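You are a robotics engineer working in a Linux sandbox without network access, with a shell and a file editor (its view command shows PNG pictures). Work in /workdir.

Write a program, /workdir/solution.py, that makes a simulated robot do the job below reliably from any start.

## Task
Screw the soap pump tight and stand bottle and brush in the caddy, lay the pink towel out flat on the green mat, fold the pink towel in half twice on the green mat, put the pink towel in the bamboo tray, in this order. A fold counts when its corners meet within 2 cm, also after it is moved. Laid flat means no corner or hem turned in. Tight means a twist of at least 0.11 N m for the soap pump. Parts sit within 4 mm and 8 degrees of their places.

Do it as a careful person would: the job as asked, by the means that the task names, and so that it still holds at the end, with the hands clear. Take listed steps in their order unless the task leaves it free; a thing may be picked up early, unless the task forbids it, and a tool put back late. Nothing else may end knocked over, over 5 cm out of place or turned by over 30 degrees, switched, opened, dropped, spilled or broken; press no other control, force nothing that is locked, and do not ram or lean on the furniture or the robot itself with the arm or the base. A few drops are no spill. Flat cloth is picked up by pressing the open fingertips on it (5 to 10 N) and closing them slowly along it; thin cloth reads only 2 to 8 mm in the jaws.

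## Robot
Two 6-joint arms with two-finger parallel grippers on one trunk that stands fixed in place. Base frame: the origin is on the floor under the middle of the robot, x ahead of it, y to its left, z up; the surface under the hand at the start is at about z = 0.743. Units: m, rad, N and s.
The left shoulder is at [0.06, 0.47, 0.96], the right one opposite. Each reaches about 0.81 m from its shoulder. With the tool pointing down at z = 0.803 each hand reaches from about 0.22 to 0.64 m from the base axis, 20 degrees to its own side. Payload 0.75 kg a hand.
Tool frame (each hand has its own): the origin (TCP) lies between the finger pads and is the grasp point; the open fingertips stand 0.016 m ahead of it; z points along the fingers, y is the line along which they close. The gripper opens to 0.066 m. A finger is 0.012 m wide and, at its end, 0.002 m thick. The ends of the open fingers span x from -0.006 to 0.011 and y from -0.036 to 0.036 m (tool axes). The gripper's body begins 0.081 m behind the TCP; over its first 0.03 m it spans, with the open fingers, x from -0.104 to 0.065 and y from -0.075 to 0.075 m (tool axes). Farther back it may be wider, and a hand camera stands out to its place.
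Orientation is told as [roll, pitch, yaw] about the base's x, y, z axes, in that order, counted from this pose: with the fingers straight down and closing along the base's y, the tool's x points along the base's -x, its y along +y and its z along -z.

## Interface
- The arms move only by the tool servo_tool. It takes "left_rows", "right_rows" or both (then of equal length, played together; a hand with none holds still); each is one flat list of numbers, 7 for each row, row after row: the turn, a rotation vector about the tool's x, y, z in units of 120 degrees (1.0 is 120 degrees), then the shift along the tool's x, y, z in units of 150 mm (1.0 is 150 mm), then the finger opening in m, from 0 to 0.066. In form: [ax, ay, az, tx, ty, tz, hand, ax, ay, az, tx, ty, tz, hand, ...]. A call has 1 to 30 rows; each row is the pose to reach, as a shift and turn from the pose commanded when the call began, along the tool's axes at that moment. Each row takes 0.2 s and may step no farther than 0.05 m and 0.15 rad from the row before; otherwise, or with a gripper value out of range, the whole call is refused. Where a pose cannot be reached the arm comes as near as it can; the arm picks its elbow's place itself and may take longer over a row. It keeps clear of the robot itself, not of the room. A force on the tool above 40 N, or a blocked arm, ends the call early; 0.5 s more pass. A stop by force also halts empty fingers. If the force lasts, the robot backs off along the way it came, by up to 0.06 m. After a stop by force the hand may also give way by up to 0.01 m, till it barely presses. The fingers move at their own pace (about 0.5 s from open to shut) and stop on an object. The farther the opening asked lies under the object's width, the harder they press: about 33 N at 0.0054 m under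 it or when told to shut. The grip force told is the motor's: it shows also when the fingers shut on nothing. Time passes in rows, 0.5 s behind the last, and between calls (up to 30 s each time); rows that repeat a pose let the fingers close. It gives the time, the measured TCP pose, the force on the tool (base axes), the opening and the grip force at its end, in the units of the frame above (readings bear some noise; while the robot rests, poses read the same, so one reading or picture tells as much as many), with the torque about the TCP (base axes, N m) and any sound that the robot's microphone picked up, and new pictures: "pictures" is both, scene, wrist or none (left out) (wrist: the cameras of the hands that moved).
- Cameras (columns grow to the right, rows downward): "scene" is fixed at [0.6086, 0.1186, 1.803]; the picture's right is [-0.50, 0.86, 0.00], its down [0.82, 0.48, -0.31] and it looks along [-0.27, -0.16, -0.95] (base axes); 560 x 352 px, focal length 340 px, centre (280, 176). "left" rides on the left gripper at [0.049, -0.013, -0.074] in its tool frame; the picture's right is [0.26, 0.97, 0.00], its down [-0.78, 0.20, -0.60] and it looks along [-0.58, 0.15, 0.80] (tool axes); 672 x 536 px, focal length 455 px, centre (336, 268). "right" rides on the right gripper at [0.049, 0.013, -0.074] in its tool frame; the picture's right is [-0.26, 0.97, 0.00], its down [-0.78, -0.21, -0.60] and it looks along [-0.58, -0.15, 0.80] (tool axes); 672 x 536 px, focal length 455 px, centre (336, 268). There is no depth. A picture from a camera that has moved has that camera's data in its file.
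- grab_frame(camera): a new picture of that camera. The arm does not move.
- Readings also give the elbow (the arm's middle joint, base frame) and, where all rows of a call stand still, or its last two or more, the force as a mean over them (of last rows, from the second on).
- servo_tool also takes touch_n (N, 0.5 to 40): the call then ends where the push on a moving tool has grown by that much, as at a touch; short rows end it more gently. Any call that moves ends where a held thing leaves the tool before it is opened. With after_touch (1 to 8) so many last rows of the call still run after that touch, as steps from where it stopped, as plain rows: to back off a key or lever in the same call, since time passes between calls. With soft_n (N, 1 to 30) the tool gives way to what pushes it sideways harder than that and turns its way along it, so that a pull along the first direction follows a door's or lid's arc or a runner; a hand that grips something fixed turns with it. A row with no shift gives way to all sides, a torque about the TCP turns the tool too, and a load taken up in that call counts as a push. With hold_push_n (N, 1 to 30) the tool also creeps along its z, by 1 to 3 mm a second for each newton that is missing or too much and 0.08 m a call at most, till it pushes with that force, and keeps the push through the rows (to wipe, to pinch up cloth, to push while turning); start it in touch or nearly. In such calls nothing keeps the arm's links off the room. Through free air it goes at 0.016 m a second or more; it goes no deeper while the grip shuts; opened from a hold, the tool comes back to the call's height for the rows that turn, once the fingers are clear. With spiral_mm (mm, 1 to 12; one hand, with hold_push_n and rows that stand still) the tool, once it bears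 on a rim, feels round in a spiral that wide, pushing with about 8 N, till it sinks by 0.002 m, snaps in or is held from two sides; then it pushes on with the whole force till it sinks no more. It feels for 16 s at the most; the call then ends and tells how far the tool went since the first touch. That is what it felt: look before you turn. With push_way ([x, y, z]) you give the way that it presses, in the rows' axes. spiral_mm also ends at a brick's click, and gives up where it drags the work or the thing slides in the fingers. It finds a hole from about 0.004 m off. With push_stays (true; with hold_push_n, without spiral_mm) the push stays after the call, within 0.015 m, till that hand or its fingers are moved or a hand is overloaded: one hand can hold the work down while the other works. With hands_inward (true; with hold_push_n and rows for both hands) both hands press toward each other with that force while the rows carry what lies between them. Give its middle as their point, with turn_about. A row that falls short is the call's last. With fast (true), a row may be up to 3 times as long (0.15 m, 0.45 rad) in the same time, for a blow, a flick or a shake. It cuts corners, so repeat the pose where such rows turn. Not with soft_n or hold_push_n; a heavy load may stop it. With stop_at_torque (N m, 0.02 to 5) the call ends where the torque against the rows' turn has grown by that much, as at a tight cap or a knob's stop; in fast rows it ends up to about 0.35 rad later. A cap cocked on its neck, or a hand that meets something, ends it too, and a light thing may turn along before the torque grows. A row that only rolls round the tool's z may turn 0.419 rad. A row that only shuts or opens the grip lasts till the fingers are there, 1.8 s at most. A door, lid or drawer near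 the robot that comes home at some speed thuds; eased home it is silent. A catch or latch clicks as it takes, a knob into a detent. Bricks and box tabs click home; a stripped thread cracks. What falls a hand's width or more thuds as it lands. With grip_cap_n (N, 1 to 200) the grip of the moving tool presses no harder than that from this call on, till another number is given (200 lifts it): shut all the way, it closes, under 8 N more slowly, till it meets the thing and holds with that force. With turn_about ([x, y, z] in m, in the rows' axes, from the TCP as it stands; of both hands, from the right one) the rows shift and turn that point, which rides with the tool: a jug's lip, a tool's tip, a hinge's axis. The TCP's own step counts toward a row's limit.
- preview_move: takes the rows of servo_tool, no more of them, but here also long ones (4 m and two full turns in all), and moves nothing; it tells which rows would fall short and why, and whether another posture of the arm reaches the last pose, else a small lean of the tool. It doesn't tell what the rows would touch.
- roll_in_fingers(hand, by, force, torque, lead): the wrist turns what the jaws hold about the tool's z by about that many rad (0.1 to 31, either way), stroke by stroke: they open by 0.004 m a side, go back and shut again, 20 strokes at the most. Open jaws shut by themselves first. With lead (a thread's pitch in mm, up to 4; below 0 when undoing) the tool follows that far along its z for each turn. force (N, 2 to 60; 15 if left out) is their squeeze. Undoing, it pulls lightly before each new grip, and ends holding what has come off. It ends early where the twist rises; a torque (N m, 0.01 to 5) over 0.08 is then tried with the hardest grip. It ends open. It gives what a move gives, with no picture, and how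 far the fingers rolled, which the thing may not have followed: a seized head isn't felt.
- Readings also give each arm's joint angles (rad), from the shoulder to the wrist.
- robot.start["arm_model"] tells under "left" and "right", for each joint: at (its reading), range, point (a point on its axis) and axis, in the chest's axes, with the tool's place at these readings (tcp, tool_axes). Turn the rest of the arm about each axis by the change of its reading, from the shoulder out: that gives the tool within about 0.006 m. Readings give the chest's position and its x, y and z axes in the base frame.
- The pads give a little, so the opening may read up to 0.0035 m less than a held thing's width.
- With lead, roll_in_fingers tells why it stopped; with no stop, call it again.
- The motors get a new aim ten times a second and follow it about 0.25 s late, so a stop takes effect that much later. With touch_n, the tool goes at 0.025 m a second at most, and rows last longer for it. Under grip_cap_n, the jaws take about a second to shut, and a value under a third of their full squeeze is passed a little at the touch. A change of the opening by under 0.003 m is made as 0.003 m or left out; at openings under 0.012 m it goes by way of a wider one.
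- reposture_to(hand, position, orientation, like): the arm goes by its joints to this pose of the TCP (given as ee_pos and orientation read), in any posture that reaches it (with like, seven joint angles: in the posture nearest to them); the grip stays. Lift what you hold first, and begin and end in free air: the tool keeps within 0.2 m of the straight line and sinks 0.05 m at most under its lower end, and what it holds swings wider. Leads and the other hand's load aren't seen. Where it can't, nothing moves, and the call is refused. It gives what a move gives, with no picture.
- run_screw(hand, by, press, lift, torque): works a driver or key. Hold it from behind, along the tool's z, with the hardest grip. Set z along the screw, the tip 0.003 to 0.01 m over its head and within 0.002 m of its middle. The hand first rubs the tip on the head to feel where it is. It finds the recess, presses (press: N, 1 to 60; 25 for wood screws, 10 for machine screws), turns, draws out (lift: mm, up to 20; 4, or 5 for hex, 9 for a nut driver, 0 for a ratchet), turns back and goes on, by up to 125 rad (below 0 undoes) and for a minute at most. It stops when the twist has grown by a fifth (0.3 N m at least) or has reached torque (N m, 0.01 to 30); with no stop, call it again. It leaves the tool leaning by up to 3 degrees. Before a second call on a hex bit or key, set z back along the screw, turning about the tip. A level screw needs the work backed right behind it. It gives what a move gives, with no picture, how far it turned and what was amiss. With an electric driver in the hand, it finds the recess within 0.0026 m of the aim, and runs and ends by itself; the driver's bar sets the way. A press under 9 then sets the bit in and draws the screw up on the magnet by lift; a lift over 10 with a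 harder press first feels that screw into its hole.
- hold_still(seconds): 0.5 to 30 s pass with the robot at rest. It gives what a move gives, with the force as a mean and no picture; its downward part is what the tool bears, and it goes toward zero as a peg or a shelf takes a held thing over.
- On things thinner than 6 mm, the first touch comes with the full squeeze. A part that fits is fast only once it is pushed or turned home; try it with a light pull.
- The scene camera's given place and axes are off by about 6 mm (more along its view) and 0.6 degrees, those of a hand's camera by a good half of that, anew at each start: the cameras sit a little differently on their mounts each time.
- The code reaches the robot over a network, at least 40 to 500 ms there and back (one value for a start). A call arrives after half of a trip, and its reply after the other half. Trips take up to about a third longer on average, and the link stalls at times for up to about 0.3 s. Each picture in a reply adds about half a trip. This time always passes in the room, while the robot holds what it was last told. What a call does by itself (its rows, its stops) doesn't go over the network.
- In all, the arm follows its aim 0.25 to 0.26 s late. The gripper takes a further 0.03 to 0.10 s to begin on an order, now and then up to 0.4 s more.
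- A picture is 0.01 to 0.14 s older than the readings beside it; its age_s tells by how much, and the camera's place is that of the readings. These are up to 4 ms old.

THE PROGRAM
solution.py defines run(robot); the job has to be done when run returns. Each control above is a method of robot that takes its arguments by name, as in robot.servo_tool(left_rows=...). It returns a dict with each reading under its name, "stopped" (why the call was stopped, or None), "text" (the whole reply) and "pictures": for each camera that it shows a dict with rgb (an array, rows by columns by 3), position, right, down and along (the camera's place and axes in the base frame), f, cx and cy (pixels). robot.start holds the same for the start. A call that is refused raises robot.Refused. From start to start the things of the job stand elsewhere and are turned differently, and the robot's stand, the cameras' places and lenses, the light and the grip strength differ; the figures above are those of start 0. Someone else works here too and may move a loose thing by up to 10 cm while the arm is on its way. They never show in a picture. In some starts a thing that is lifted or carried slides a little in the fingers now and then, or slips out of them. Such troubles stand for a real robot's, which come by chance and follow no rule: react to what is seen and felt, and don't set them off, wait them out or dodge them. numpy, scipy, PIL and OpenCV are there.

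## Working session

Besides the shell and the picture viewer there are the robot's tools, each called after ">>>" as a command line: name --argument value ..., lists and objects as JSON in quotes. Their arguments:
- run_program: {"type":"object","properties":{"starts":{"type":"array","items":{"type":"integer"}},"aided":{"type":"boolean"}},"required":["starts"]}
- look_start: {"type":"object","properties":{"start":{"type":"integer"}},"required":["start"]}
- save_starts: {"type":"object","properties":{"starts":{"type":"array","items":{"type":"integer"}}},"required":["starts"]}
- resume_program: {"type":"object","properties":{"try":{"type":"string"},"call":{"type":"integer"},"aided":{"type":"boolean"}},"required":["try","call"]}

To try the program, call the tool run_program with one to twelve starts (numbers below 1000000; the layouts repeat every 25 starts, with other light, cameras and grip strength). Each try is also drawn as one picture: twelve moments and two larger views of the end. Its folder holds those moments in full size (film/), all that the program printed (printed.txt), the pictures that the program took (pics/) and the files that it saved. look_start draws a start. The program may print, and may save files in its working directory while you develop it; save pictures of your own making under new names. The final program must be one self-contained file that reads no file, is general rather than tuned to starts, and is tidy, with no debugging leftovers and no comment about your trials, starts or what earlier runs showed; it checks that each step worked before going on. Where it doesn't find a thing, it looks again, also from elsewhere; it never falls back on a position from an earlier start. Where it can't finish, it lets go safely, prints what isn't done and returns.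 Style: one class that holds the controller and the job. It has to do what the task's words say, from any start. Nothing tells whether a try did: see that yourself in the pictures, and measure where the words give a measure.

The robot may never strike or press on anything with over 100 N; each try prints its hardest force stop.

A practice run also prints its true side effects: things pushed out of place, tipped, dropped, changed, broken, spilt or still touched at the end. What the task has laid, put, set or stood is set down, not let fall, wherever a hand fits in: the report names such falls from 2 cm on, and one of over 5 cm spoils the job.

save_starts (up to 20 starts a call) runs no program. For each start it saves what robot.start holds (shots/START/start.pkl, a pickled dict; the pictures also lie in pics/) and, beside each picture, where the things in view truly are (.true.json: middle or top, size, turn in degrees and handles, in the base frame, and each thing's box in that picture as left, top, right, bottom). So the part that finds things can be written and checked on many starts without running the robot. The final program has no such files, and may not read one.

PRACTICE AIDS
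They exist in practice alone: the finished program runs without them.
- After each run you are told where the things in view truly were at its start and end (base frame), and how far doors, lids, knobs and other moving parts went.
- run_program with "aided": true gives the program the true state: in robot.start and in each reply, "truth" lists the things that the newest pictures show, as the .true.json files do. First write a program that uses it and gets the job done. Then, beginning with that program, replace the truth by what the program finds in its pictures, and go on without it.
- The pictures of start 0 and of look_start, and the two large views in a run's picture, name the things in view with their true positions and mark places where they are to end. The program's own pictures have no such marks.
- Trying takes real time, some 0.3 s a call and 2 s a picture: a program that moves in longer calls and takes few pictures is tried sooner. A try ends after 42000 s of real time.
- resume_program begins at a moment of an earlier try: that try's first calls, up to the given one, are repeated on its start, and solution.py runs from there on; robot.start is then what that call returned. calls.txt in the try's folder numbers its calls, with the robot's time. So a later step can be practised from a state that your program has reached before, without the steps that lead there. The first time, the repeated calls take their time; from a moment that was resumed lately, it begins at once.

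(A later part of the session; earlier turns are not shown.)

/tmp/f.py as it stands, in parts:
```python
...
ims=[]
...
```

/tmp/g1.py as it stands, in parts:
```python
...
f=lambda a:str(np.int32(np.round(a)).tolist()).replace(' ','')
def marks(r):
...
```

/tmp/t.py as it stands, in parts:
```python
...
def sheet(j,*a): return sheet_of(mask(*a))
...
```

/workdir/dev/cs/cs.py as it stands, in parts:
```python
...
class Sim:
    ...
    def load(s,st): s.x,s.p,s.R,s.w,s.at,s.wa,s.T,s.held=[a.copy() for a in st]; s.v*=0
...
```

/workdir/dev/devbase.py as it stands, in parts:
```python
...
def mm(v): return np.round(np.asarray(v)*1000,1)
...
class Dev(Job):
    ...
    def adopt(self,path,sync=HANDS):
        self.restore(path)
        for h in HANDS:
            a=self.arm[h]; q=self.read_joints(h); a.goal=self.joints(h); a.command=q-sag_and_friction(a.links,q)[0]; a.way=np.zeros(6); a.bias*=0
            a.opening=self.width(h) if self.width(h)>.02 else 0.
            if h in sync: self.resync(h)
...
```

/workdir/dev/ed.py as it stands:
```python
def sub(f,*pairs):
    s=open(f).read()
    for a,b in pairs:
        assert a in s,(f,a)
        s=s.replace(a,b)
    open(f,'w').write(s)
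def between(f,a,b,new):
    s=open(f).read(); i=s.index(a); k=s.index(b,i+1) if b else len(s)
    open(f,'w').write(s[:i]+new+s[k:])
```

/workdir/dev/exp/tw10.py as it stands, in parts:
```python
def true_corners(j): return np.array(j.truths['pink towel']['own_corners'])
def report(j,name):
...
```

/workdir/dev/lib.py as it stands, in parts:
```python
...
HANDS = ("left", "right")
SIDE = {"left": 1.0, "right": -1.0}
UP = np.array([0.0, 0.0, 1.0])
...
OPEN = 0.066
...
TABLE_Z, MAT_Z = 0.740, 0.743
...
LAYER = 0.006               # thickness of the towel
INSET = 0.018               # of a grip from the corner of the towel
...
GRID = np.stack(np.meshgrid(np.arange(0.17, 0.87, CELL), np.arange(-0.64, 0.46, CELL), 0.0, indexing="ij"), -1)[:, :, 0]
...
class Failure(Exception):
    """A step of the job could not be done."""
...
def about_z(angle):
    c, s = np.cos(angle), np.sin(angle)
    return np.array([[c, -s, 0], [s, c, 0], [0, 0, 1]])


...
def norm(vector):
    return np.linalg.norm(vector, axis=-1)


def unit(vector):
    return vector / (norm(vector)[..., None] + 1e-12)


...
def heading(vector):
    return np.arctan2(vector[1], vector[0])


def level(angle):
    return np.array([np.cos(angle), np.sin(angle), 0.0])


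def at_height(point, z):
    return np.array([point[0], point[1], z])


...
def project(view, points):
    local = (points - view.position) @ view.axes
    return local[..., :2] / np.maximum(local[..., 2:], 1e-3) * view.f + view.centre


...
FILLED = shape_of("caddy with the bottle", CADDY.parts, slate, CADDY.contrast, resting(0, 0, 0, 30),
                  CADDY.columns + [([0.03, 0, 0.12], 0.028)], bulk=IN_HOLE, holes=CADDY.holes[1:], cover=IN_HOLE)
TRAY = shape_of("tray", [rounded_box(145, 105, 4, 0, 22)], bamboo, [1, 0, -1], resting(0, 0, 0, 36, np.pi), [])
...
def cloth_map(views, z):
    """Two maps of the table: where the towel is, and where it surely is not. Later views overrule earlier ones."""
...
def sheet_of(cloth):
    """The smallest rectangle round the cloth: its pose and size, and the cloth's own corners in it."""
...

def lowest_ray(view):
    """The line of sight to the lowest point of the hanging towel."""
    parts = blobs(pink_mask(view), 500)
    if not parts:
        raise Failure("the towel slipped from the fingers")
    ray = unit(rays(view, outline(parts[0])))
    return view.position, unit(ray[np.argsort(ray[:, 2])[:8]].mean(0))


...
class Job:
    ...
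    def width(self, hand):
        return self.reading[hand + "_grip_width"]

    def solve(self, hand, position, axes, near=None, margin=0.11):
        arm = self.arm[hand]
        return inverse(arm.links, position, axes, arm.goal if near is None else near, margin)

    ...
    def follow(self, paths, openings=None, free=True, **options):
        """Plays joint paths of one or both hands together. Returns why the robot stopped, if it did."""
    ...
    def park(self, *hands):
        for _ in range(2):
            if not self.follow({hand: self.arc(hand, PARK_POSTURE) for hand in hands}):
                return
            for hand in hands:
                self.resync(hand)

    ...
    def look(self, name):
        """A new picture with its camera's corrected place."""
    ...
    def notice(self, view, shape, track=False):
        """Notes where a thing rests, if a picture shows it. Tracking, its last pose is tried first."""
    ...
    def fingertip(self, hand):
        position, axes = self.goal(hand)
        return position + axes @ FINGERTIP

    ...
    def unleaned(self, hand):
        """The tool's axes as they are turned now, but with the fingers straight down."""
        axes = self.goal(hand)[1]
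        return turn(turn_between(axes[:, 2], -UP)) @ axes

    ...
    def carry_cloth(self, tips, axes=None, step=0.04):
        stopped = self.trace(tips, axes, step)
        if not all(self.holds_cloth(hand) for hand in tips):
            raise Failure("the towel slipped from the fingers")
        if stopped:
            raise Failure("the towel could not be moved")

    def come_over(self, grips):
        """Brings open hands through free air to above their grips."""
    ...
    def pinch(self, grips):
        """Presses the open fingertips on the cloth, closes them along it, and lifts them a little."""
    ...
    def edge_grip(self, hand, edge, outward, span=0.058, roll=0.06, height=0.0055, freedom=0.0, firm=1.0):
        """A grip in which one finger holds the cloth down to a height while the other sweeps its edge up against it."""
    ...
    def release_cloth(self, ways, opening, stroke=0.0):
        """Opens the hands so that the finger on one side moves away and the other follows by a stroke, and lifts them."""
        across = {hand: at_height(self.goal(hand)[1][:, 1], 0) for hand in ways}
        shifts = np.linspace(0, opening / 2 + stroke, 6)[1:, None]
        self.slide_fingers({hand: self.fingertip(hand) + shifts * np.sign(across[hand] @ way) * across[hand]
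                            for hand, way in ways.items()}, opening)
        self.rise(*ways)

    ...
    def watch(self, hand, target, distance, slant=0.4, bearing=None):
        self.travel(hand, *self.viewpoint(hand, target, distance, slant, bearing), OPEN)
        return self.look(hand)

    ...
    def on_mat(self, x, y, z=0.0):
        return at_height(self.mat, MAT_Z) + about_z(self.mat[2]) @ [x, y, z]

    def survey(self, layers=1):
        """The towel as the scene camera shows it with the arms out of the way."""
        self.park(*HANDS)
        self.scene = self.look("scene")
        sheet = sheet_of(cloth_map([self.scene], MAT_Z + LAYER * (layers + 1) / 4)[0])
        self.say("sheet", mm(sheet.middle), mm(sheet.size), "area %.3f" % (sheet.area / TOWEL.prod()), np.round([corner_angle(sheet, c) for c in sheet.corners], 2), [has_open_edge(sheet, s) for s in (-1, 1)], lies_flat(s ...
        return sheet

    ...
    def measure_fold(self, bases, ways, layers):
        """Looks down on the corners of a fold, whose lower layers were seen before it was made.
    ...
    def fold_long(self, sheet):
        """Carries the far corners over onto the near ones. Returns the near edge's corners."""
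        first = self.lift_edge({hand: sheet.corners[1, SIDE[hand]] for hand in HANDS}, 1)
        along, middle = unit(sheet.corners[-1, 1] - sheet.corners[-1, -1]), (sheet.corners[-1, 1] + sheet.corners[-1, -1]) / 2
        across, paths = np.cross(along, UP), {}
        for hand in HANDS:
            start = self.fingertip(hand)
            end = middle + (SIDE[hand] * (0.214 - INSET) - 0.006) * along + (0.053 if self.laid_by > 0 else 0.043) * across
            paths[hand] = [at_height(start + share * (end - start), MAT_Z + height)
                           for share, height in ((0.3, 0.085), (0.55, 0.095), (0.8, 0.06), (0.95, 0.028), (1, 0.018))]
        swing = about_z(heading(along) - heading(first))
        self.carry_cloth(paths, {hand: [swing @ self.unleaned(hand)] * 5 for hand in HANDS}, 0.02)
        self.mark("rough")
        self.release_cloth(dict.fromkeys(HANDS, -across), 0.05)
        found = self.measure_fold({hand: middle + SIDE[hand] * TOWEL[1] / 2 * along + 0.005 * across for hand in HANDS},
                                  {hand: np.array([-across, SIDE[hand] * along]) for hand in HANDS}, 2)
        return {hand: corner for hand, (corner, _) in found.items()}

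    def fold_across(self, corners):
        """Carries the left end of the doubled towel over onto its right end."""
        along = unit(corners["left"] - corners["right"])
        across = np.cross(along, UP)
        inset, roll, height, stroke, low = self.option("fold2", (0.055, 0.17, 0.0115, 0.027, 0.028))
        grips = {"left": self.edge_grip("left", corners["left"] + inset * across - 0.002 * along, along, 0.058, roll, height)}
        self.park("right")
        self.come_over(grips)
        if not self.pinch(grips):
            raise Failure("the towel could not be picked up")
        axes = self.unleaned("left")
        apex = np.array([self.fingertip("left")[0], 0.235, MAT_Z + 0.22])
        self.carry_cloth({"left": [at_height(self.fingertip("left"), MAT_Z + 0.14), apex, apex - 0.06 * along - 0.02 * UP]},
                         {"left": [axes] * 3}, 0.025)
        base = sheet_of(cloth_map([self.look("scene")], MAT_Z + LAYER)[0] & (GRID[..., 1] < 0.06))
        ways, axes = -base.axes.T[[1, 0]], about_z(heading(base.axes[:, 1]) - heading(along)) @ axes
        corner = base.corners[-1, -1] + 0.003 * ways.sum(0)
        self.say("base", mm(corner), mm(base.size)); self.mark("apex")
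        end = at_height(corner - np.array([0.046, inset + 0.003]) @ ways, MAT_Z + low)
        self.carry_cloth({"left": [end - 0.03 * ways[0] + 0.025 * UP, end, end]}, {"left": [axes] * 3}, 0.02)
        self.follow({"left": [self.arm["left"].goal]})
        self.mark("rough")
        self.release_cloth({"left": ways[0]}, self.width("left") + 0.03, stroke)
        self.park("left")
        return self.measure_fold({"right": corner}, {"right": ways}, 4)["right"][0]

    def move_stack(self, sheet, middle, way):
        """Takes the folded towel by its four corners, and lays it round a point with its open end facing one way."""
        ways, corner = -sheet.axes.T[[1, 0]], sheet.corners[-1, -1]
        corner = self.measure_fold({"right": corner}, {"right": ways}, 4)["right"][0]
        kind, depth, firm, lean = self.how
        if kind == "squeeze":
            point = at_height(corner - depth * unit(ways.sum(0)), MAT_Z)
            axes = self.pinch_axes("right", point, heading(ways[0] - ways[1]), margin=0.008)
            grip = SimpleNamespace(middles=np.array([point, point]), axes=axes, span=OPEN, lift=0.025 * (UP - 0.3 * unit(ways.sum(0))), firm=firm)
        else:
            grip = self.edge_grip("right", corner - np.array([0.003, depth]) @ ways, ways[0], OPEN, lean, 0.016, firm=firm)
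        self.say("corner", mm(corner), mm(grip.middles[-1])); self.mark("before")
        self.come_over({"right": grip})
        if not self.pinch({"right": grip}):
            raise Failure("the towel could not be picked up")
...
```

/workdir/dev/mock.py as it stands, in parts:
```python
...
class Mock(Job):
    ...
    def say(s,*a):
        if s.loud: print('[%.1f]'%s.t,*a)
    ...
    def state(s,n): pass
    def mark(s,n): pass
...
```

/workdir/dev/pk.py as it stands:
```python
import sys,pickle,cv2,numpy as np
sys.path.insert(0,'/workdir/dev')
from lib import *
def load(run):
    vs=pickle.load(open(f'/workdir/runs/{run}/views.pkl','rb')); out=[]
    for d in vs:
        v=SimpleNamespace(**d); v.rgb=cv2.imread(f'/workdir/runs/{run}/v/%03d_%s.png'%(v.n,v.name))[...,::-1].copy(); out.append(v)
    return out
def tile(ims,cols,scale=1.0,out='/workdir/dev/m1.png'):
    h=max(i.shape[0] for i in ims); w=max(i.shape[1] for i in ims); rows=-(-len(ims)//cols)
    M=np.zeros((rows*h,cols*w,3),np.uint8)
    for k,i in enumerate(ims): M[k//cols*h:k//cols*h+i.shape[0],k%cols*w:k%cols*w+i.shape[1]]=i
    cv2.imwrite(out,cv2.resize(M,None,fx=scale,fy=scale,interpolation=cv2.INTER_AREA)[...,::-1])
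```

```bash
cd /workdir; grep -n -A16 "stack (" runs/025_start119/log.txt | head -20 | cut -c1-220; python3 - <<'EOF'
import pickle
for r in ('119','120','104','100'):
    V=pickle.load(open('/workdir/runs/025_start%s/views.pkl'%r,'rb')); print(r,[(v['n'],round(v['t'])) for v in V if v['name']=='right' and v['t']>250][:22])
EOF
grep -h "stack (" runs/025_start{119,120,104,100}/log.txt
```

```text
86:[282.2] stack ('squeeze', 0.026, 0.5, 0)
87-[285.9] gap right 76 [[270.2, -59.5, 761.0], [264.5, -68.5, 761.0], [272.0, -68.0, 761.0], [9.0, 5.7], [8.5, -1.8], [8.5, -1.8]]
88-[285.9] @check [[[268.0, -62.0, 752.0], [267.0, -59.0, 746.0], [272.0, -60.0, 766.0], [275.0, -67.0, 758.0]], {'left': [266.6, 584.7, 1061.2], 'right': [256.7, -73.9, 939.1]}, {'left': 36.5, 'right': 65.9}]
89-[285.9] corner [264.5 -68.5 761. ] [282.9 -50.1 743. ]
90-[285.9] @before [[[268.0, -62.0, 752.0], [267.0, -59.0, 746.0], [272.0, -60.0, 766.0], [275.0, -67.0, 758.0]], {'left': [266.6, 584.7, 1061.2], 'right': [256.7, -73.9, 939.1]}, {'left': 36.5, 'right': 65.9}]
91-[291.8] press [6.4] rise [-2.1] [[-1.2, 3.8, 8.5]]
92-[297.1] drift [[0.2, -3.2, 2.9]]
93-[297.1] @shut [[[272.0, -59.0, 759.0], [276.0, -64.0, 747.0], [273.0, -59.0, 774.0], [276.0, -60.0, 763.0]], {'left': [266.4, 584.7, 1061.5], 'right': [283.1, -53.3, 745.9]}, {'left': 36.5, 'right': 7.4}]
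94-[298.4] width [7.0]
95-[298.4] @lifted [[[274.0, -51.0, 787.0], [278.0, -55.0, 775.0], [276.0, -51.0, 802.0], [278.0, -52.0, 791.0]], {'left': [266.4, 584.7, 1061.6], 'right': [285.9, -45.3, 774.0]}, {'left': 36.5, 'right': 7.0}]
96-[301.5] @hanging [[[299.0, -4.0, 1037.0], [304.0, -7.0, 1026.0], [300.0, -5.0, 1052.0], [303.0, -5.0, 1041.0]], {'left': [266.3, 584.7, 1061.7], 'right': [311.9, 2.5, 1025.8]}, {'left': 36.5, 'right': 7.0}]
97-[307.6] @over [[[285.0, -61.0, 763.0], [290.0, -65.0, 752.0], [288.0, -60.0, 778.0], [289.0, -61.0, 767.0]], {'left': [266.4, 584.7, 1062.0], 'right': [296.5, -54.5, 749.3]}, {'left': 36.5, 'right': 6.7}]
98-[309.8] @opened [[[286.0, -58.0, 757.0], [296.0, -61.0, 746.0], [285.0, -61.0, 776.0], [291.0, -63.0, 765.0]], {'left': [266.4, 584.7, 1062.1], 'right': [300.8, -55.6, 749.0]}, {'left': 36.5, 'right': 57.6}]
99-[316.9] sheet [356.7  40.2 743. ] [165.6 211.5] area 0.247 [1.65 1.86 1.78 1.76] [np.False_, np.False_] False
100-[316.9] TOWEL [[286, -58, 756], [296, -61, 746], [285, -62, 775], [291, -64, 765]] 0.24 0.784 tips [[271, 586, 1064], [268, -584, 1059]] [36.5, 57.6]
101-[316.9] MOVED 11.0 [[0, 0, 0], [-10, 3, 10], [-5, -3, 19], [-11, -1, 29]]
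102-[316.9] @moved [[[286.0, -58.0, 756.0], [296.0, -61.0, 746.0], [285.0, -62.0, 775.0], [291.0, -64.0, 765.0]], {'left': [271.0, 586.9, 1064.9], 'right': [268.2, -584.2, 1059.4]}, {'left': 36.5, 'right': 57.6}]
--
104:[322.9] stack ('squeeze', 0.034, 0.5, 0)
105-[326.5] gap right 92 [[283.9, -63.7, 761.0], [284.0, -67.9, 761.0], [282.0, -62.0, 761.0], [4.2, 0.0], [-1.8, 1.8], [-1.8, 0.0]]
119 [(71, 272), (75, 282), (76, 286), (80, 297), (82, 298), (84, 302), (87, 310), (91, 323), (92, 326), (96, 337), (98, 339), (100, 342), (103, 350), (107, 363), (111, 371), (113, 373), (115, 376), (118, 384), (123, 395), (127, 410), (129, 411), (131, 414)]
120 [(67, 264), (75, 301), (79, 312), (80, 316), (84, 328), (86, 331), (88, 334), (91, 344), (95, 358), (96, 362), (100, 373), (102, 374), (104, 378), (107, 392), (111, 405), (115, 414), (117, 416), (119, 420), (122, 428), (127, 440), (131, 451), (133, 452)]
104 [(58, 273), (62, 285), (63, 289), (67, 308), (69, 311), (71, 315), (74, 325), (78, 341), (79, 345), (83, 359), (85, 361), (87, 365), (90, 376), (94, 390), (98, 401), (100, 403), (102, 408), (105, 418), (110, 432), (114, 445), (116, 447), (118, 451)]
100 [(70, 350), (78, 394), (82, 408), (83, 412), (87, 425), (89, 429), (91, 434), (94, 449), (105, 508), (106, 512), (107, 515), (109, 519), (118, 580), (119, 585), (120, 587), (122, 592)]
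[282.2] stack ('squeeze', 0.026, 0.5, 0)
[322.9] stack ('squeeze', 0.034, 0.5, 0)
[357.5] stack ('edge', 0.028, 0.6, 0.4)
[389.8] stack ('squeeze', 0.03, 0.5, 0)
[312.5] stack ('squeeze', 0.026, 0.5, 0)
[357.9] stack ('squeeze', 0.034, 0.5, 0)
[399.9] stack ('edge', 0.028, 0.6, 0.4)
[434.2] stack ('squeeze', 0.03, 0.5, 0)
[285.2] stack ('squeeze', 0.026, 0.5, 0)
[340.9] stack ('squeeze', 0.034, 0.5, 0)
[384.4] stack ('edge', 0.028, 0.6, 0.4)
[424.7] stack ('squeeze', 0.03, 0.5, 0)
[407.7] stack ('squeeze', 0.034, 0.5, 0)
```

```bash
cd /workdir/dev; cat pk.py; cat > /tmp/c.py <<'EOF'
import sys; sys.path.insert(0,"/workdir/dev")
from pk import *
# c.py cols crop scale run:n,n,n ... crops round the true corners
cols,crop,sc=int(sys.argv[1]),int(sys.argv[2]),float(sys.argv[3]); ims=[]
for a in sys.argv[4:]:
    run,ns=a.split(':'); r='/workdir/runs/'+run.replace('_','_start'); V=pickle.load(open(r+'/views.pkl','rb'))
    for n in map(int,ns.split(',')):
        v=SimpleNamespace(**V[n]); im=cv2.imread(r+'/v/%03d_%s.png'%(v.n,v.name))[...,::-1].copy(); im=np.clip(im*(200/v.white),0,255).astype(np.uint8)
        T=[x for x in (v.truth or []) if x['name']=='pink towel']; c=np.array([336,268.])
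        if T:
            C=np.array(T[0]['own_corners']); P=project(v,C[np.argsort(C[:,2])]); c=np.median(P,0)
            for p,k in zip(P,[(0,0,255),(0,200,200),(255,255,0),(255,255,255)]): cv2.circle(im,tuple(np.int32(p)),2,k,-1)
        im=cv2.getRectSubPix(im,(crop,crop),tuple(map(float,c)))
        cv2.putText(im,f'{run[4:]} n{v.n}',(5,16),0,.5,(255,255,0),1); ims.append(im)
tile(ims,cols,sc)
EOF
python3 /tmp/c.py 5 300 1.1 025_119:75,80,84,87,91 025_120:79,84,88,91,95 025_104:62,67,71,74,78
```

```text
import sys,pickle,cv2,numpy as np
sys.path.insert(0,'/workdir/dev')
from lib import *
def load(run):
    vs=pickle.load(open(f'/workdir/runs/{run}/views.pkl','rb')); out=[]
    for d in vs:
        v=SimpleNamespace(**d); v.rgb=cv2.imread(f'/workdir/runs/{run}/v/%03d_%s.png'%(v.n,v.name))[...,::-1].copy(); out.append(v)
    return out
def tile(ims,cols,scale=1.0,out='/workdir/dev/m1.png'):
    h=max(i.shape[0] for i in ims); w=max(i.shape[1] for i in ims); rows=-(-len(ims)//cols)
    M=np.zeros((rows*h,cols*w,3),np.uint8)
    for k,i in enumerate(ims): M[k//cols*h:k//cols*h+i.shape[0],k%cols*w:k%cols*w+i.shape[1]]=i
    cv2.imwrite(out,cv2.resize(M,None,fx=scale,fy=scale,interpolation=cv2.INTER_AREA)[...,::-1])
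```

View /workdir/dev/m1.png

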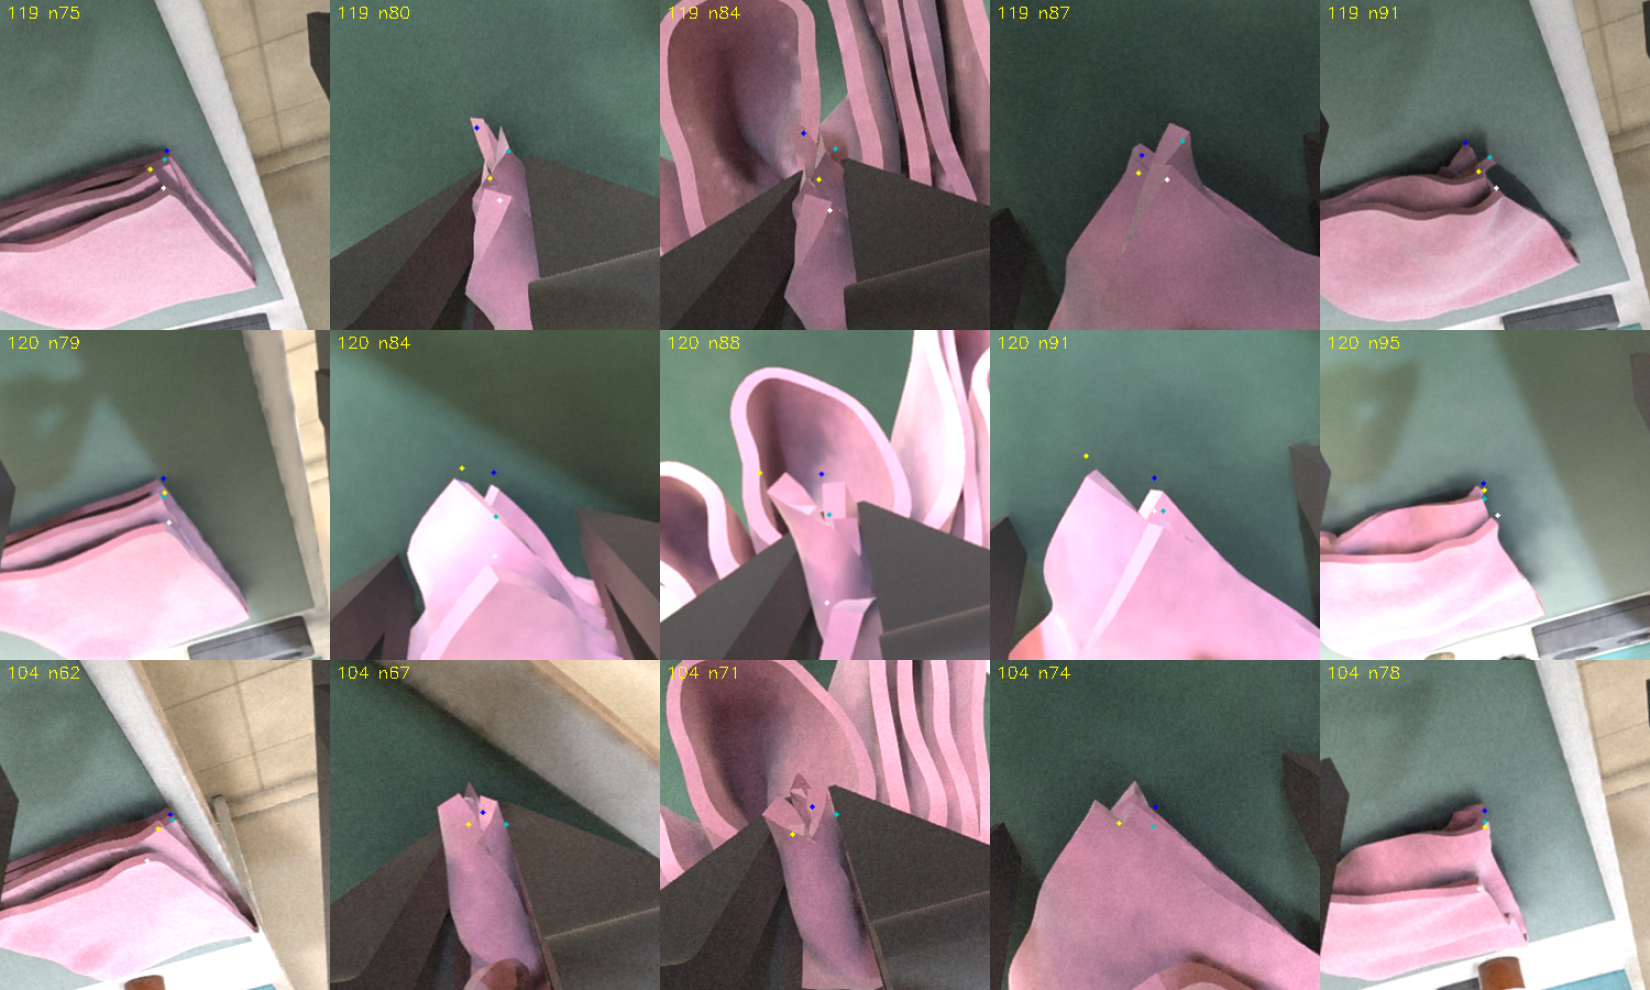

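```bash
cat > /tmp/k2.py <<'EOF'
import sys; sys.path.insert(0,'/tmp')
from g1 import *
for r in sorted(glob.glob('/workdir/runs/%s_*'%sys.argv[1])):
    M=marks(r); order=None; n=0
    for i,m in enumerate(M):
        if m[0]=='order': order=ast.literal_eval(m[2]); n=0
        if m[0]=='stack':
            seq={}
            for x in M[i:]:
                if x[0] in('before','shut','lifted','hanging','over','opened','moved','press','corner') and x[0] not in seq: seq[x[0]]=x
                if x[0] in('moved','RETRY'): break
            n+=1
            if 'moved' not in seq or n>1: continue
            g=lambda k:seq[k][2][order]; tip=lambda k:seq[k][3]['right']
            c=np.array(seq['corner'][2].split('[')[1].split(']')[0].split(),float); aim=np.array(seq['corner'][2].split('[')[2].split(']')[0].split(),float)
            print(r[-3:],m[2],'press',seq['press'][2],'corner-true outer',f(c[:2]-g('before')[:,:2].min(0)),'tip-aim',f(tip('shut')-aim),'w',seq['shut'][4]['right'])
            print('     '+' '.join(k[:3]+f((g(k)-g(k)[0])[1:]) for k in('before','shut','over','opened','moved')))
EOF
python3 /tmp/k2.py 025
```

```text
100 ('squeeze', 0.034, 0.5, 0) press [9.1] rise [-2.1] [[-1.0, 0.9, 11.2]] corner-true outer [-3,2] tip-aim [-1,3,10] w 51.2
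     bef[[-1,4,7],[0,7,13],[4,10,19]] shu[[0,5,15],[3,10,20],[-1,15,23]] ove[[-164,-119,8],[-160,-110,21],[-161,-106,25]] ope[[-160,-120,-1],[-160,-119,8],[-160,-115,14]] mov[[-160,-120,-1],[-160,-119,8],[-160,-115,14]]
101 ('squeeze', 0.034, 0.5, 0) press [9.9] rise [-2.] [[3.2, 1.9, 11.9]] corner-true outer [-3,1] tip-aim [2,-2,10] w 12.6
     bef[[2,-1,6],[6,-2,12],[9,1,23]] shu[[5,2,11],[14,-2,16],[17,1,27]] ove[[-124,-152,17],[-114,-156,23],[-112,-152,35]] ope[[-118,-159,6],[-111,-164,12],[-113,-165,24]] mov[[-118,-159,6],[-111,-164,12],[-113,-165,24]]
101 ('edge', 0.028, 0.6, 0.4) press [1.5] rise [-2.5] [[-0.2, 0.1, 4.0]] corner-true outer [1,0] tip-aim [1,-1,-1] w 11.5
     bef[[-4,3,9],[3,3,14],[12,2,23]] shu[[-2,-10,4],[3,-15,32],[13,-9,38]] ove[[-4,-10,7],[2,-16,35],[11,-9,42]] ope[[-5,-10,4],[1,-13,9],[7,-16,23]] mov[[-5,-10,4],[1,-13,9],[7,-16,23]]
102 ('edge', 0.028, 0.6, 0.4) press [2.7] rise [-2.6] [[0.8, 0.2, 5.3]] corner-true outer [2,4] tip-aim [3,-1,0] w 9.0
     bef[[5,-6,2],[3,-7,8],[6,0,16]] shu[[5,-2,-6],[2,-9,24],[4,-1,27]] ove[[4,-2,4],[4,-10,35],[4,-2,36]] ope[[3,-9,-9],[1,-26,6],[-1,-26,16]] mov[[3,-9,-9],[1,-26,6],[-1,-26,16]]
103 ('squeeze', 0.026, 0.5, 0) press [3.9] rise [-2.] [[-0.6, 1.1, 5.9]] corner-true outer [-2,1] tip-aim [8,-4,4] w 7.8
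     bef[[-1,-5,7],[2,3,18],[13,11,23]] shu[[-4,-1,27],[2,5,30],[15,14,48]] ove[[-5,0,26],[3,6,30],[29,35,55]] ope[[-8,-6,10],[-2,4,23],[11,15,39]] mov[[-8,-6,10],[-2,4,23],[11,15,39]]
104 ('squeeze', 0.026, 0.5, 0) press [-0.9] rise [-1.9] [[-0.6, -1.2, 0.9]] corner-true outer [-3,-5] tip-aim [1,-1,-1] w 8.3
     bef[[-1,-2,5],[5,-13,13],[15,-8,25]] shu[[-3,3,6],[-2,-4,12],[7,11,37]] ove[[-3,3,5],[-1,-3,13],[23,28,37]] ope[[1,0,6],[0,-8,13],[14,14,34]] mov[[1,0,6],[0,-8,13],[14,14,34]]
105 ('squeeze', 0.034, 0.5, 0) press [8.3] rise [-2.] [[-1.7, 2.1, 10.3]] corner-true outer [-4,2] tip-aim [6,-2,10] w 10.6
     bef[[-2,5,7],[2,2,13],[7,10,19]] shu[[6,8,19],[15,-4,21],[20,1,34]] ove[[-150,-128,1],[-140,-140,6],[-136,-136,20]] ope[[-145,-140,-8],[-142,-145,-3],[-149,-138,13]] mov[[-146,-139,-8],[-143,-144,-3],[-151,-136,11]]
119 ('squeeze', 0.026, 0.5, 0) press [6.4] rise [-2.1] [[-1.2, 3.8, 8.5]] corner-true outer [-2,-2] tip-aim [0,-3,3] w 7.4
     bef[[1,-3,6],[8,-8,12],[5,-1,20]] shu[[-4,5,12],[0,4,16],[-3,5,27]] ove[[-5,4,11],[-1,4,15],[-2,5,26]] ope[[-10,3,11],[-5,-2,19],[-11,0,30]] mov[[-10,3,10],[-5,-3,19],[-11,-1,29]]
120 ('squeeze', 0.026, 0.5, 0) press [-0.1] rise [-2.] [[-1.6, -0.1, 1.8]] corner-true outer [2,2] tip-aim [2,-1,0] w 36.7
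     bef[[3,6,6],[0,-5,11],[3,3,23]] shu[[4,3,7],[-1,-6,9],[2,2,25]] ove[[3,3,9],[-2,-9,14],[4,4,31]] ope[[2,3,7],[-3,-14,12],[-4,-2,21]] mov[[2,3,7],[-3,-14,12],[-4,-2,21]]
121 ('squeeze', 0.034, 0.5, 0) press [5.1] rise [-2.] [[-1.9, 1.5, 7.1]] corner-true outer [1,-1] tip-aim [3,0,5] w 9.0
     bef[[-4,3,5],[5,-10,20],[9,2,21]] shu[[10,4,21],[18,-11,21],[16,7,38]] ove[[-168,-114,26],[-161,-129,24],[-162,-110,42]] ope[[-172,-113,11],[-163,-130,17],[-168,-115,34]] mov[[-172,-113,11],[-163,-130,17],[-168,-115,34]]
121 ('edge', 0.028, 0.6, 0.4) press [0.6] rise [-2.5] [[0.9, 2.2, 3.1]] corner-true outer [1,0] tip-aim [-1,3,0] w 12.2
     bef[[10,-1,8],[5,-7,20],[2,7,19]] shu[[11,3,9],[8,-13,42],[4,6,41]] ove[[8,2,17],[5,-15,50],[0,2,48]] ope[[8,-7,4],[3,-17,7],[-5,0,15]] mov[[8,-7,4],[3,-17,7],[-5,0,15]]
122 ('edge', 0.028, 0.6, 0.4) press [3.] rise [-2.5] [[-1.2, 0.5, 5.5]] corner-true outer [-4,2] tip-aim [5,1,3] w 11.1
     bef[[-2,1,6],[4,-4,11],[13,2,26]] shu[[-2,-9,1],[-1,-13,33],[5,-2,39]] ove[[-3,-9,3],[-2,-14,38],[4,-2,42]] ope[[-6,-13,0],[-1,-18,4],[0,-17,26]] mov[[-6,-13,0],[-1,-18,4],[0,-17,26]]
123 ('squeeze', 0.03, 0.5, 0) press [5.4] rise [-2.1] [[0.7, 3.6, 7.5]] corner-true outer [4,2] tip-aim [2,0,3] w 8.7
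     bef[[6,-4,6],[7,-11,12],[6,-2,21]] shu[[1,-4,-3],[1,-9,4],[2,1,22]] ove[[1,-4,-3],[1,-8,3],[2,2,22]] ope[[4,-10,7],[4,-19,9],[-2,-4,22]] mov[[4,-10,7],[4,-19,9],[-2,-6,22]]
124 ('squeeze', 0.026, 0.5, 0) press [6.1] rise [-2.] [[-1.8, -0.2, 8.1]] corner-true outer [-3,2] tip-aim [5,-1,7] w 10.1
     bef[[8,3,4],[8,-2,12],[10,2,24]] shu[[12,2,10],[14,-4,11],[15,-5,17]] ove[[12,0,12],[15,-6,13],[17,-5,21]] ope[[2,9,14],[5,-2,16],[7,-3,26]] mov[[2,9,14],[5,-3,17],[7,-3,26]]
124 ('squeeze', 0.034, 0.5, 0) press [7.4] rise [-2.2] [[0.0, 1.2, 9.5]] corner-true outer [-2,7] tip-aim [6,-1,9] w 9.7
     bef[[10,-4,6],[-7,8,2],[-9,12,20]] shu[[17,-8,11],[11,-5,10],[6,2,21]] ove[[-72,-190,3],[-71,-200,10],[-75,-196,24]] ope[[-85,-182,-2],[-81,-197,1],[-84,-201,9]] mov[[-77,-182,0],[-82,-198,4],[-85,-202,12]]
```

```bash
cd /workdir/dev; mkdir -p /tmp/src_025; cp src/*.py /tmp/src_025/
python3 - <<'EOF'
from ed import *
f='src/p_towel.py'
between(f,'    def fold_across(',None,'''    def fold_across(self, corners):
        """Carries the right end of the doubled towel over onto its left end."""
        along = unit(corners["left"] - corners["right"])
        across = np.cross(along, UP)
        grips = {"right": self.edge_grip("right", corners["right"] + 0.055 * across + 0.002 * along, -along, 0.058, 0.17, 0.0115)}
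        self.park("left")
        self.come_over(grips)
        if not self.pinch(grips):
            raise Failure("the towel could not be picked up")
        axes = self.unleaned("right")
        apex = np.array([self.fingertip("right")[0], -0.235, MAT_Z + 0.22])
        self.carry_cloth({"right": [at_height(self.fingertip("right"), MAT_Z + 0.14), apex, apex + 0.06 * along - 0.02 * UP]},
                         {"right": [axes] * 3}, 0.025)
        base = sheet_of(cloth_map([self.look("scene")], MAT_Z + LAYER)[0] & (GRID[..., 1] > -0.06))
        ways, axes = base.axes.T[[1, 0]] * [[1], [-1]], about_z(heading(base.axes[:, 1]) - heading(along)) @ axes
        corner = base.corners[-1, 1] + 0.003 * ways.sum(0)
        self.say("base", mm(corner), mm(base.size)); self.mark("apex")
        end = at_height(corner - np.array([0.046, 0.055]) @ ways, MAT_Z + 0.028)
        self.carry_cloth({"right": [end - 0.03 * ways[0] + 0.025 * UP, end]}, {"right": [axes] * 2}, 0.02)
        self.follow({"right": [self.arm["right"].goal]})
        self.mark("rough")
        self.release_cloth({"right": ways[0]}, self.width("right") + 0.03, 0.027)
        self.park("right")
        return self.measure_fold({"left": corner}, {"left": ways}, 4)["left"][0]

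    def stow(self, sheet):
        """Takes the folded towel by its creased edge and draws it over the rim into the tray, leaving its corners untouched."""
        if not (self.notice(self.look("scene"), TRAY)
                or self.notice(self.watch("right", self.on_mat(0, -0.39), 0.45, 0.1, 0.0), TRAY)):
            raise Failure("the tray was not found")
        floor, frame = self.things[TRAY.name]
        first, last = sheet.axes[:, 0], -frame[:, 1] * np.sign(frame[1, 1])
        span, roll, height, firm, lift, stroke = self.how
        edge = sheet.middle + (sheet.size[0] / 2 - 0.002) * first
        grip = self.edge_grip("right", edge, first, span, roll, height, firm=firm)
        grip.lift = 0.015 * UP
        self.say("edge", mm(edge), mm(grip.middles[-1]), "tray", mm(floor)); self.mark("before")
        self.come_over({"right": grip})
        if not self.pinch({"right": grip}):
            raise Failure("the towel could not be picked up")
        start = at_height(grip.middles[-1], MAT_Z + lift)
        end = at_height(floor + ((start - sheet.middle) @ first + 0.003) * last, start[2])
        tips, ways = towing_path(start, first, end, last)
        frames = [about_z(heading(way) - heading(first)) @ grip.axes for way in ways]
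        tips[-2:, 2] = floor[2] + 0.006 + (grip.middles[-1, 2] - MAT_Z) + np.array([0.02, 0.004])
        for part in np.array_split(np.arange(len(tips)), 4):
            self.carry_cloth({"right": tips[part]}, {"right": [frames[k] for k in part]}, 0.02)
            self.mark("tow"); self.look("right")
        self.mark("over")
        self.release_cloth({"right": last}, min(OPEN, self.width("right") + 0.035), stroke)
''')
sub('src/c_cloth.py',('''def lowest_ray(view):''','''def towing_path(start, first, end, last):
    """Points that a hand passes to draw cloth from facing one way to facing another, and the way it faces at each.

    Cloth that slides behind a hand always moves toward it, as a cart does behind its shaft."""
    shaft, radius = 0.13, 0.08
    ahead, behind = np.linalg.solve(np.c_[first, last][:2], (end - shaft * last - start + shaft * first)[:2])
    bend = start + (ahead - shaft) * first
    knots = np.array([start - shaft * first, bend - min(radius, ahead) * first, bend + min(radius, behind) * last, end - shaft * last])
    shares = np.linspace(0, 1, 9)[:, None]
    curve = (1 - shares) ** 2 * knots[1] + 2 * shares * (1 - shares) * bend + shares ** 2 * knots[2]
    ways = unit((1 - shares) * (bend - knots[1]) + shares * (knots[2] - bend))
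    ways = np.vstack([first, ways, last, last])
    return np.vstack([knots[0], curve, knots[3] - 0.03 * last, knots[3]]) + shaft * ways, ways


def lowest_ray(view):'''))
sub(f,("(SIDE[hand] * (0.214 - INSET) - 0.006) * along","(SIDE[hand] * (0.215 - INSET) + 0.004) * along"))
EOF
cat > exp/tw11.py <<'EOF'
def true_corners(j): return np.array(j.truths['pink towel']['own_corners'])
def report(j,name):
    C=true_corners(j)[j.order]; D=norm(C[:,None,:2]-C[:,:2]); j.say(name,mm(D.max()),np.int32(mm(C-C[0])).tolist()); return D.max()
HOW=(.066,.25,.018,.6,.05,0.)
def run(robot):
    j=Dev(robot); j.cap=1500; j.adopt('025_start124/fold1_0'); j.cap=1500
    try:
        j.order=j.order[::-1]; j.say('order',j.order); j.look('scene'); C=true_corners(j)[j.order]
        found=j.measure_fold({'left':C[0],'right':C[3]},{h:np.array([[-1.,0,0],[0,SIDE[h],0]]) for h in HANDS},2)
        j.fold_across({h:c for h,(c,_) in found.items()}); sheet=j.survey(4); report(j,'FOLD2'); j.state('fold2')
        j.how=HOW; j.say('stack',j.how); j.stow(sheet); j.survey(4); report(j,'TRAY'); j.mark('moved')
        j.watch('right',j.things['tray'][0],.34,0.,0.)
    except Failure as e: j.say('FAIL',e)
    except TimeUp: j.say('TIMEUP')
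EOF
cat > /tmp/t3.py <<'EOF'
import sys; sys.path.insert(0,'/workdir/dev')
from mock import *
Mock.resync=lambda s,h:None
def mask(x,y,sx,sy,yaw=0):
    L=(GRID-[x,y,0])@about_z(yaw); return (abs(L[...,0])<sx/2)&(abs(L[...,1])<sy/2)
for k,mat in enumerate([(.38,-.005,0),(.43,.045,0),(.43,-.005,0),(.38,.045,0)]*3):
    j=Mock(mat); j.loud=k==int(sys.argv[1]); j.scene=None
    j.things={FILLED.name:(j.on_mat(-.08,.315,0.0),about_z(k))}
    j.notice=lambda *a:True; j.things['tray']=(j.on_mat(-.01,-.39),np.eye(3))
    xc=mat[0]+np.clip(.4-mat[0],-.022,.022); yc=mat[1]-.01; yaw=[0,.1,-.1][k//4]
    lib.stack_corner=lambda v,g,w:(g-.008*w[0]-.005*w[1],g+.005*w[0])
    try:
        corners=j.fold_long(sheet_of(mask(xc,yc,.297,.435,yaw))); j.say('--- fold2')
        heap=mask(xc-.07,-.06,.155,.22,yaw); lib.cloth_map=lambda v,z:(heap,~heap)
        j.fold_across(corners); j.park(*HANDS); j.say('--- stow')
        j.how=(.066,.25,.018,.6,.05,0.); j.stow(sheet_of(heap)); j.park(*HANDS)
        print(k,round(j.t),'maxstep',[round(np.abs(np.diff(j.trail[h],axis=0)).max(),2) for h in HANDS])
    except Failure as e:
        import traceback; print(k,e,[f.name for f in traceback.extract_tb(e.__traceback__)])
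EOF
./build.sh tw11; python3 /tmp/t3.py 1 2>/dev/null | sed -n '/--- fold2/,$p' | cut -c1-150; grep -n "13[78]\.[0-9]" ../runs/025_start124/calls.txt | head; grep "state fold1_0" ../runs/025_start124/log.txt; python3 -c "
import sys; sys.path.insert(0,'/workdir/dev')
from lib import *
np.set_printoptions(precision=3,suppress=True)
print(np.c_[towing_path(np.array([.353,-.06,0]),level(0),np.array([.42,-.365,0]),level(-np.pi/2))])"
```

```text
built tw11 Fri Jan 1 01:32:04 UTC 2027
[22.7] --- fold2
[25.4] left 10 tip [ 269.6  584.4 1061.5] lean 5 q [-0.5  -0.45  1.95  0.    1.55  0.  ] maxstep 0.10
[27.1] right 5 tip [ 320.7 -155.9  940. ] lean 10 q [0.81  0.133 1.764 0.13  1.124 0.761] maxstep 0.09
[29.0] right 6 tip [ 320.7 -155.9  764.6] lean 10 q [0.81  0.455 1.967 0.206 0.606 0.647] maxstep 0.09
[30.1] right 2 tip [ 320.7 -155.9  746.3] lean 10 q [0.81  0.502 1.969 0.222 0.559 0.629] maxstep 0.02
[30.1] press [1.8] rise [-3.3] [[0.0, 0.0, 5.0]]
[33.2] right 12 tip [ 320.7 -127.3  753. ] lean 10 q [0.859 0.53  1.876 0.193 0.615 0.708] maxstep 0.01
[33.2] drift [[0.0, -0.0, 3.5]]
[34.9] right 3 tip [320.7 -97.3 783. ] lean 10 q [0.905 0.516 1.764 0.157 0.733 0.795] maxstep 0.04
[34.9] width [3.0]
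[38.4] right 14 tip [ 320.7 -175.   943. ] lean 0 q [0.841 0.167 1.696 0.    1.278 0.841] maxstep 0.12
[38.8] base [259.7  50.3 743. ] [155.5 111.1]
[42.1] right 13 tip [314.7   4.3 771. ] lean 0 q [1.073 0.861 1.132 0.    1.148 1.073] maxstep 0.09
[43.0] right 1 tip [314.7   4.3 771. ] lean 0 q [1.073 0.861 1.132 0.    1.148 1.073] maxstep 0.00
[45.1] right 7 tip [314.7  47.8 771. ] lean 0 q [1.108 1.033 0.791 0.    1.317 1.108] maxstep 0.08
[46.6] right 4 tip [314.7  47.8 940. ] lean 6 q [1.108 0.805 0.665 0.001 1.567 1.108] maxstep 0.09
[52.3] right 25 tip [ 269.5 -584.4 1061.5] lean 5 q [-0.5  -0.45  1.95  0.    1.55  0.  ] maxstep 0.06
[56.8] left 19 tip [243.4  48.  942.4] lean 37 q [0.902 0.568 1.228 0.567 1.65  0.81 ] maxstep 0.07
[57.2] gap left 0 [[269.7, 37.3, 761.0], [264.7, 50.3, 761.0], [259.7, 50.3, 761.0], [13.0, 5.0], [13.0, 10.0], [13.0, 5.0]]
[61.7] left 19 tip [ 269.6  584.4 1061.5] lean 5 q [-0.5  -0.45  1.95  0.    1.55  0.  ] maxstep 0.07
[61.7] right 1 tip [ 269.5 -584.4 1061.5] lean 5 q [-0.5  -0.45  1.95  0.    1.55  0.  ] maxstep 0.00
[61.7] --- stow
[62.1] edge [413.8 -61.  743. ] [358.8 -61.  761. ] tray [ 420. -345.  743.]
[66.8] right 20 tip [390.8 -61.  940. ] lean 13 q [ 0.82   0.78   0.724  0.189  1.754 -0.733] maxstep 0.07
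[68.7] right 6 tip [390.8 -61.  767.8] lean 14 q [ 0.821  0.974  0.944  0.185  1.399 -0.798] maxstep 0.08
[69.8] right 2 tip [390.8 -61.  749.8] lean 14 q [ 0.821  1.005  0.946  0.186  1.366 -0.804] maxstep 0.02
[69.8] press [1.9] rise [-3.1] [[0.0, 0.0, 5.0]]
[72.9] right 12 tip [358.8 -61.  759.9] lean 14 q [ 0.864  0.901  1.119  0.197  1.292 -0.777] maxstep 0.02
[72.9] drift [[-0.0, -0.0, 3.9]]
[74.2] right 1 tip [358.8 -61.  774.9] lean 14 q [ 0.864  0.875  1.115  0.195  1.32  -0.771] maxstep 0.03
[74.2] width [3.0]
[76.7] right 9 tip [487.4 -80.6 793. ] lean 11 q [ 0.672  1.034  0.725  0.194  1.402 -0.807] maxstep 0.10
[80.0] right 11 tip [ 491.9 -172.9  793. ] lean 14 q [ 0.506  0.836  1.126  0.253  1.259 -0.367] maxstep 0.09
[83.1] right 10 tip [ 437.1 -250.9  793. ] lean 14 q [0.406 0.49  1.785 0.33  0.828 0.044] maxstep 0.08
[85.8] right 8 tip [ 420.  -368.8  771. ] lean 14 q [ 0.13   0.412  2.036  0.391  0.699 -0.171] maxstep 0.07
[88.3] right 7 tip [ 420.  -387.2  771. ] lean 14 q [ 0.08   0.407  2.044  0.389  0.708 -0.219] maxstep 0.01
[89.8] right 4 tip [ 420.  -387.2  940. ] lean 0 q [0.224 0.098 1.8   0.    1.244 0.224] maxstep 0.16
[92.3] left 1 tip [ 269.6  584.4 1061.5] lean 5 q [-0.5  -0.45  1.95  0.    1.55  0.  ] maxstep 0.00
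[92.3] right 9 tip [ 269.5 -584.4 1061.5] lean 5 q [-0.5  -0.45  1.95  0.    1.55  0.  ] maxstep 0.08
1 92 maxstep [np.float64(0.15), np.float64(0.16)]
2 92 maxstep [np.float64(0.14), np.float64(0.15)]
3 92 maxstep [np.float64(0.16), np.float64(0.2)]
4 93 maxstep [np.float64(0.14), np.float64(0.18)]
5 93 maxstep [np.float64(0.15), np.float64(0.16)]
6 93 maxstep [np.float64(0.14), np.float64(0.15)]
7 93 maxstep [np.float64(0.16), np.float64(0.2)]
8 91 maxstep [np.float64(0.14), np.float64(0.18)]
9 92 maxstep [np.float64(0.15), np.float64(0.16)]
10 92 maxstep [np.float64(0.14), np.float64(0.15)]
11 91 maxstep [np.float64(0.15), np.float64(0.2)]
91:91 138.7 s servo_tool
92:92 138.8 s grab_frame
[138.7] state fold1_0 time 138.7
[[ 0.353 -0.06   0.     1.     0.     0.   ]
 [ 0.47  -0.06   0.     1.     0.     0.   ]
 [ 0.487 -0.08   0.     0.99  -0.141  0.   ]
 [ 0.498 -0.106  0.     0.949 -0.316  0.   ]
 [ 0.5   -0.138  0.     0.857 -0.514  0.   ]
 [ 0.492 -0.172  0.     0.707 -0.707  0.   ]
 [ 0.476 -0.203  0.     0.514 -0.857  0.   ]
 [ 0.456 -0.228  0.     0.316 -0.949  0.   ]
 [ 0.437 -0.25   0.     0.141 -0.99   0.   ]
 [ 0.42  -0.27   0.     0.    -1.     0.   ]
 [ 0.42  -0.335  0.     0.    -1.     0.   ]
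 [ 0.42  -0.365  0.     0.    -1.     0.   ]]
```

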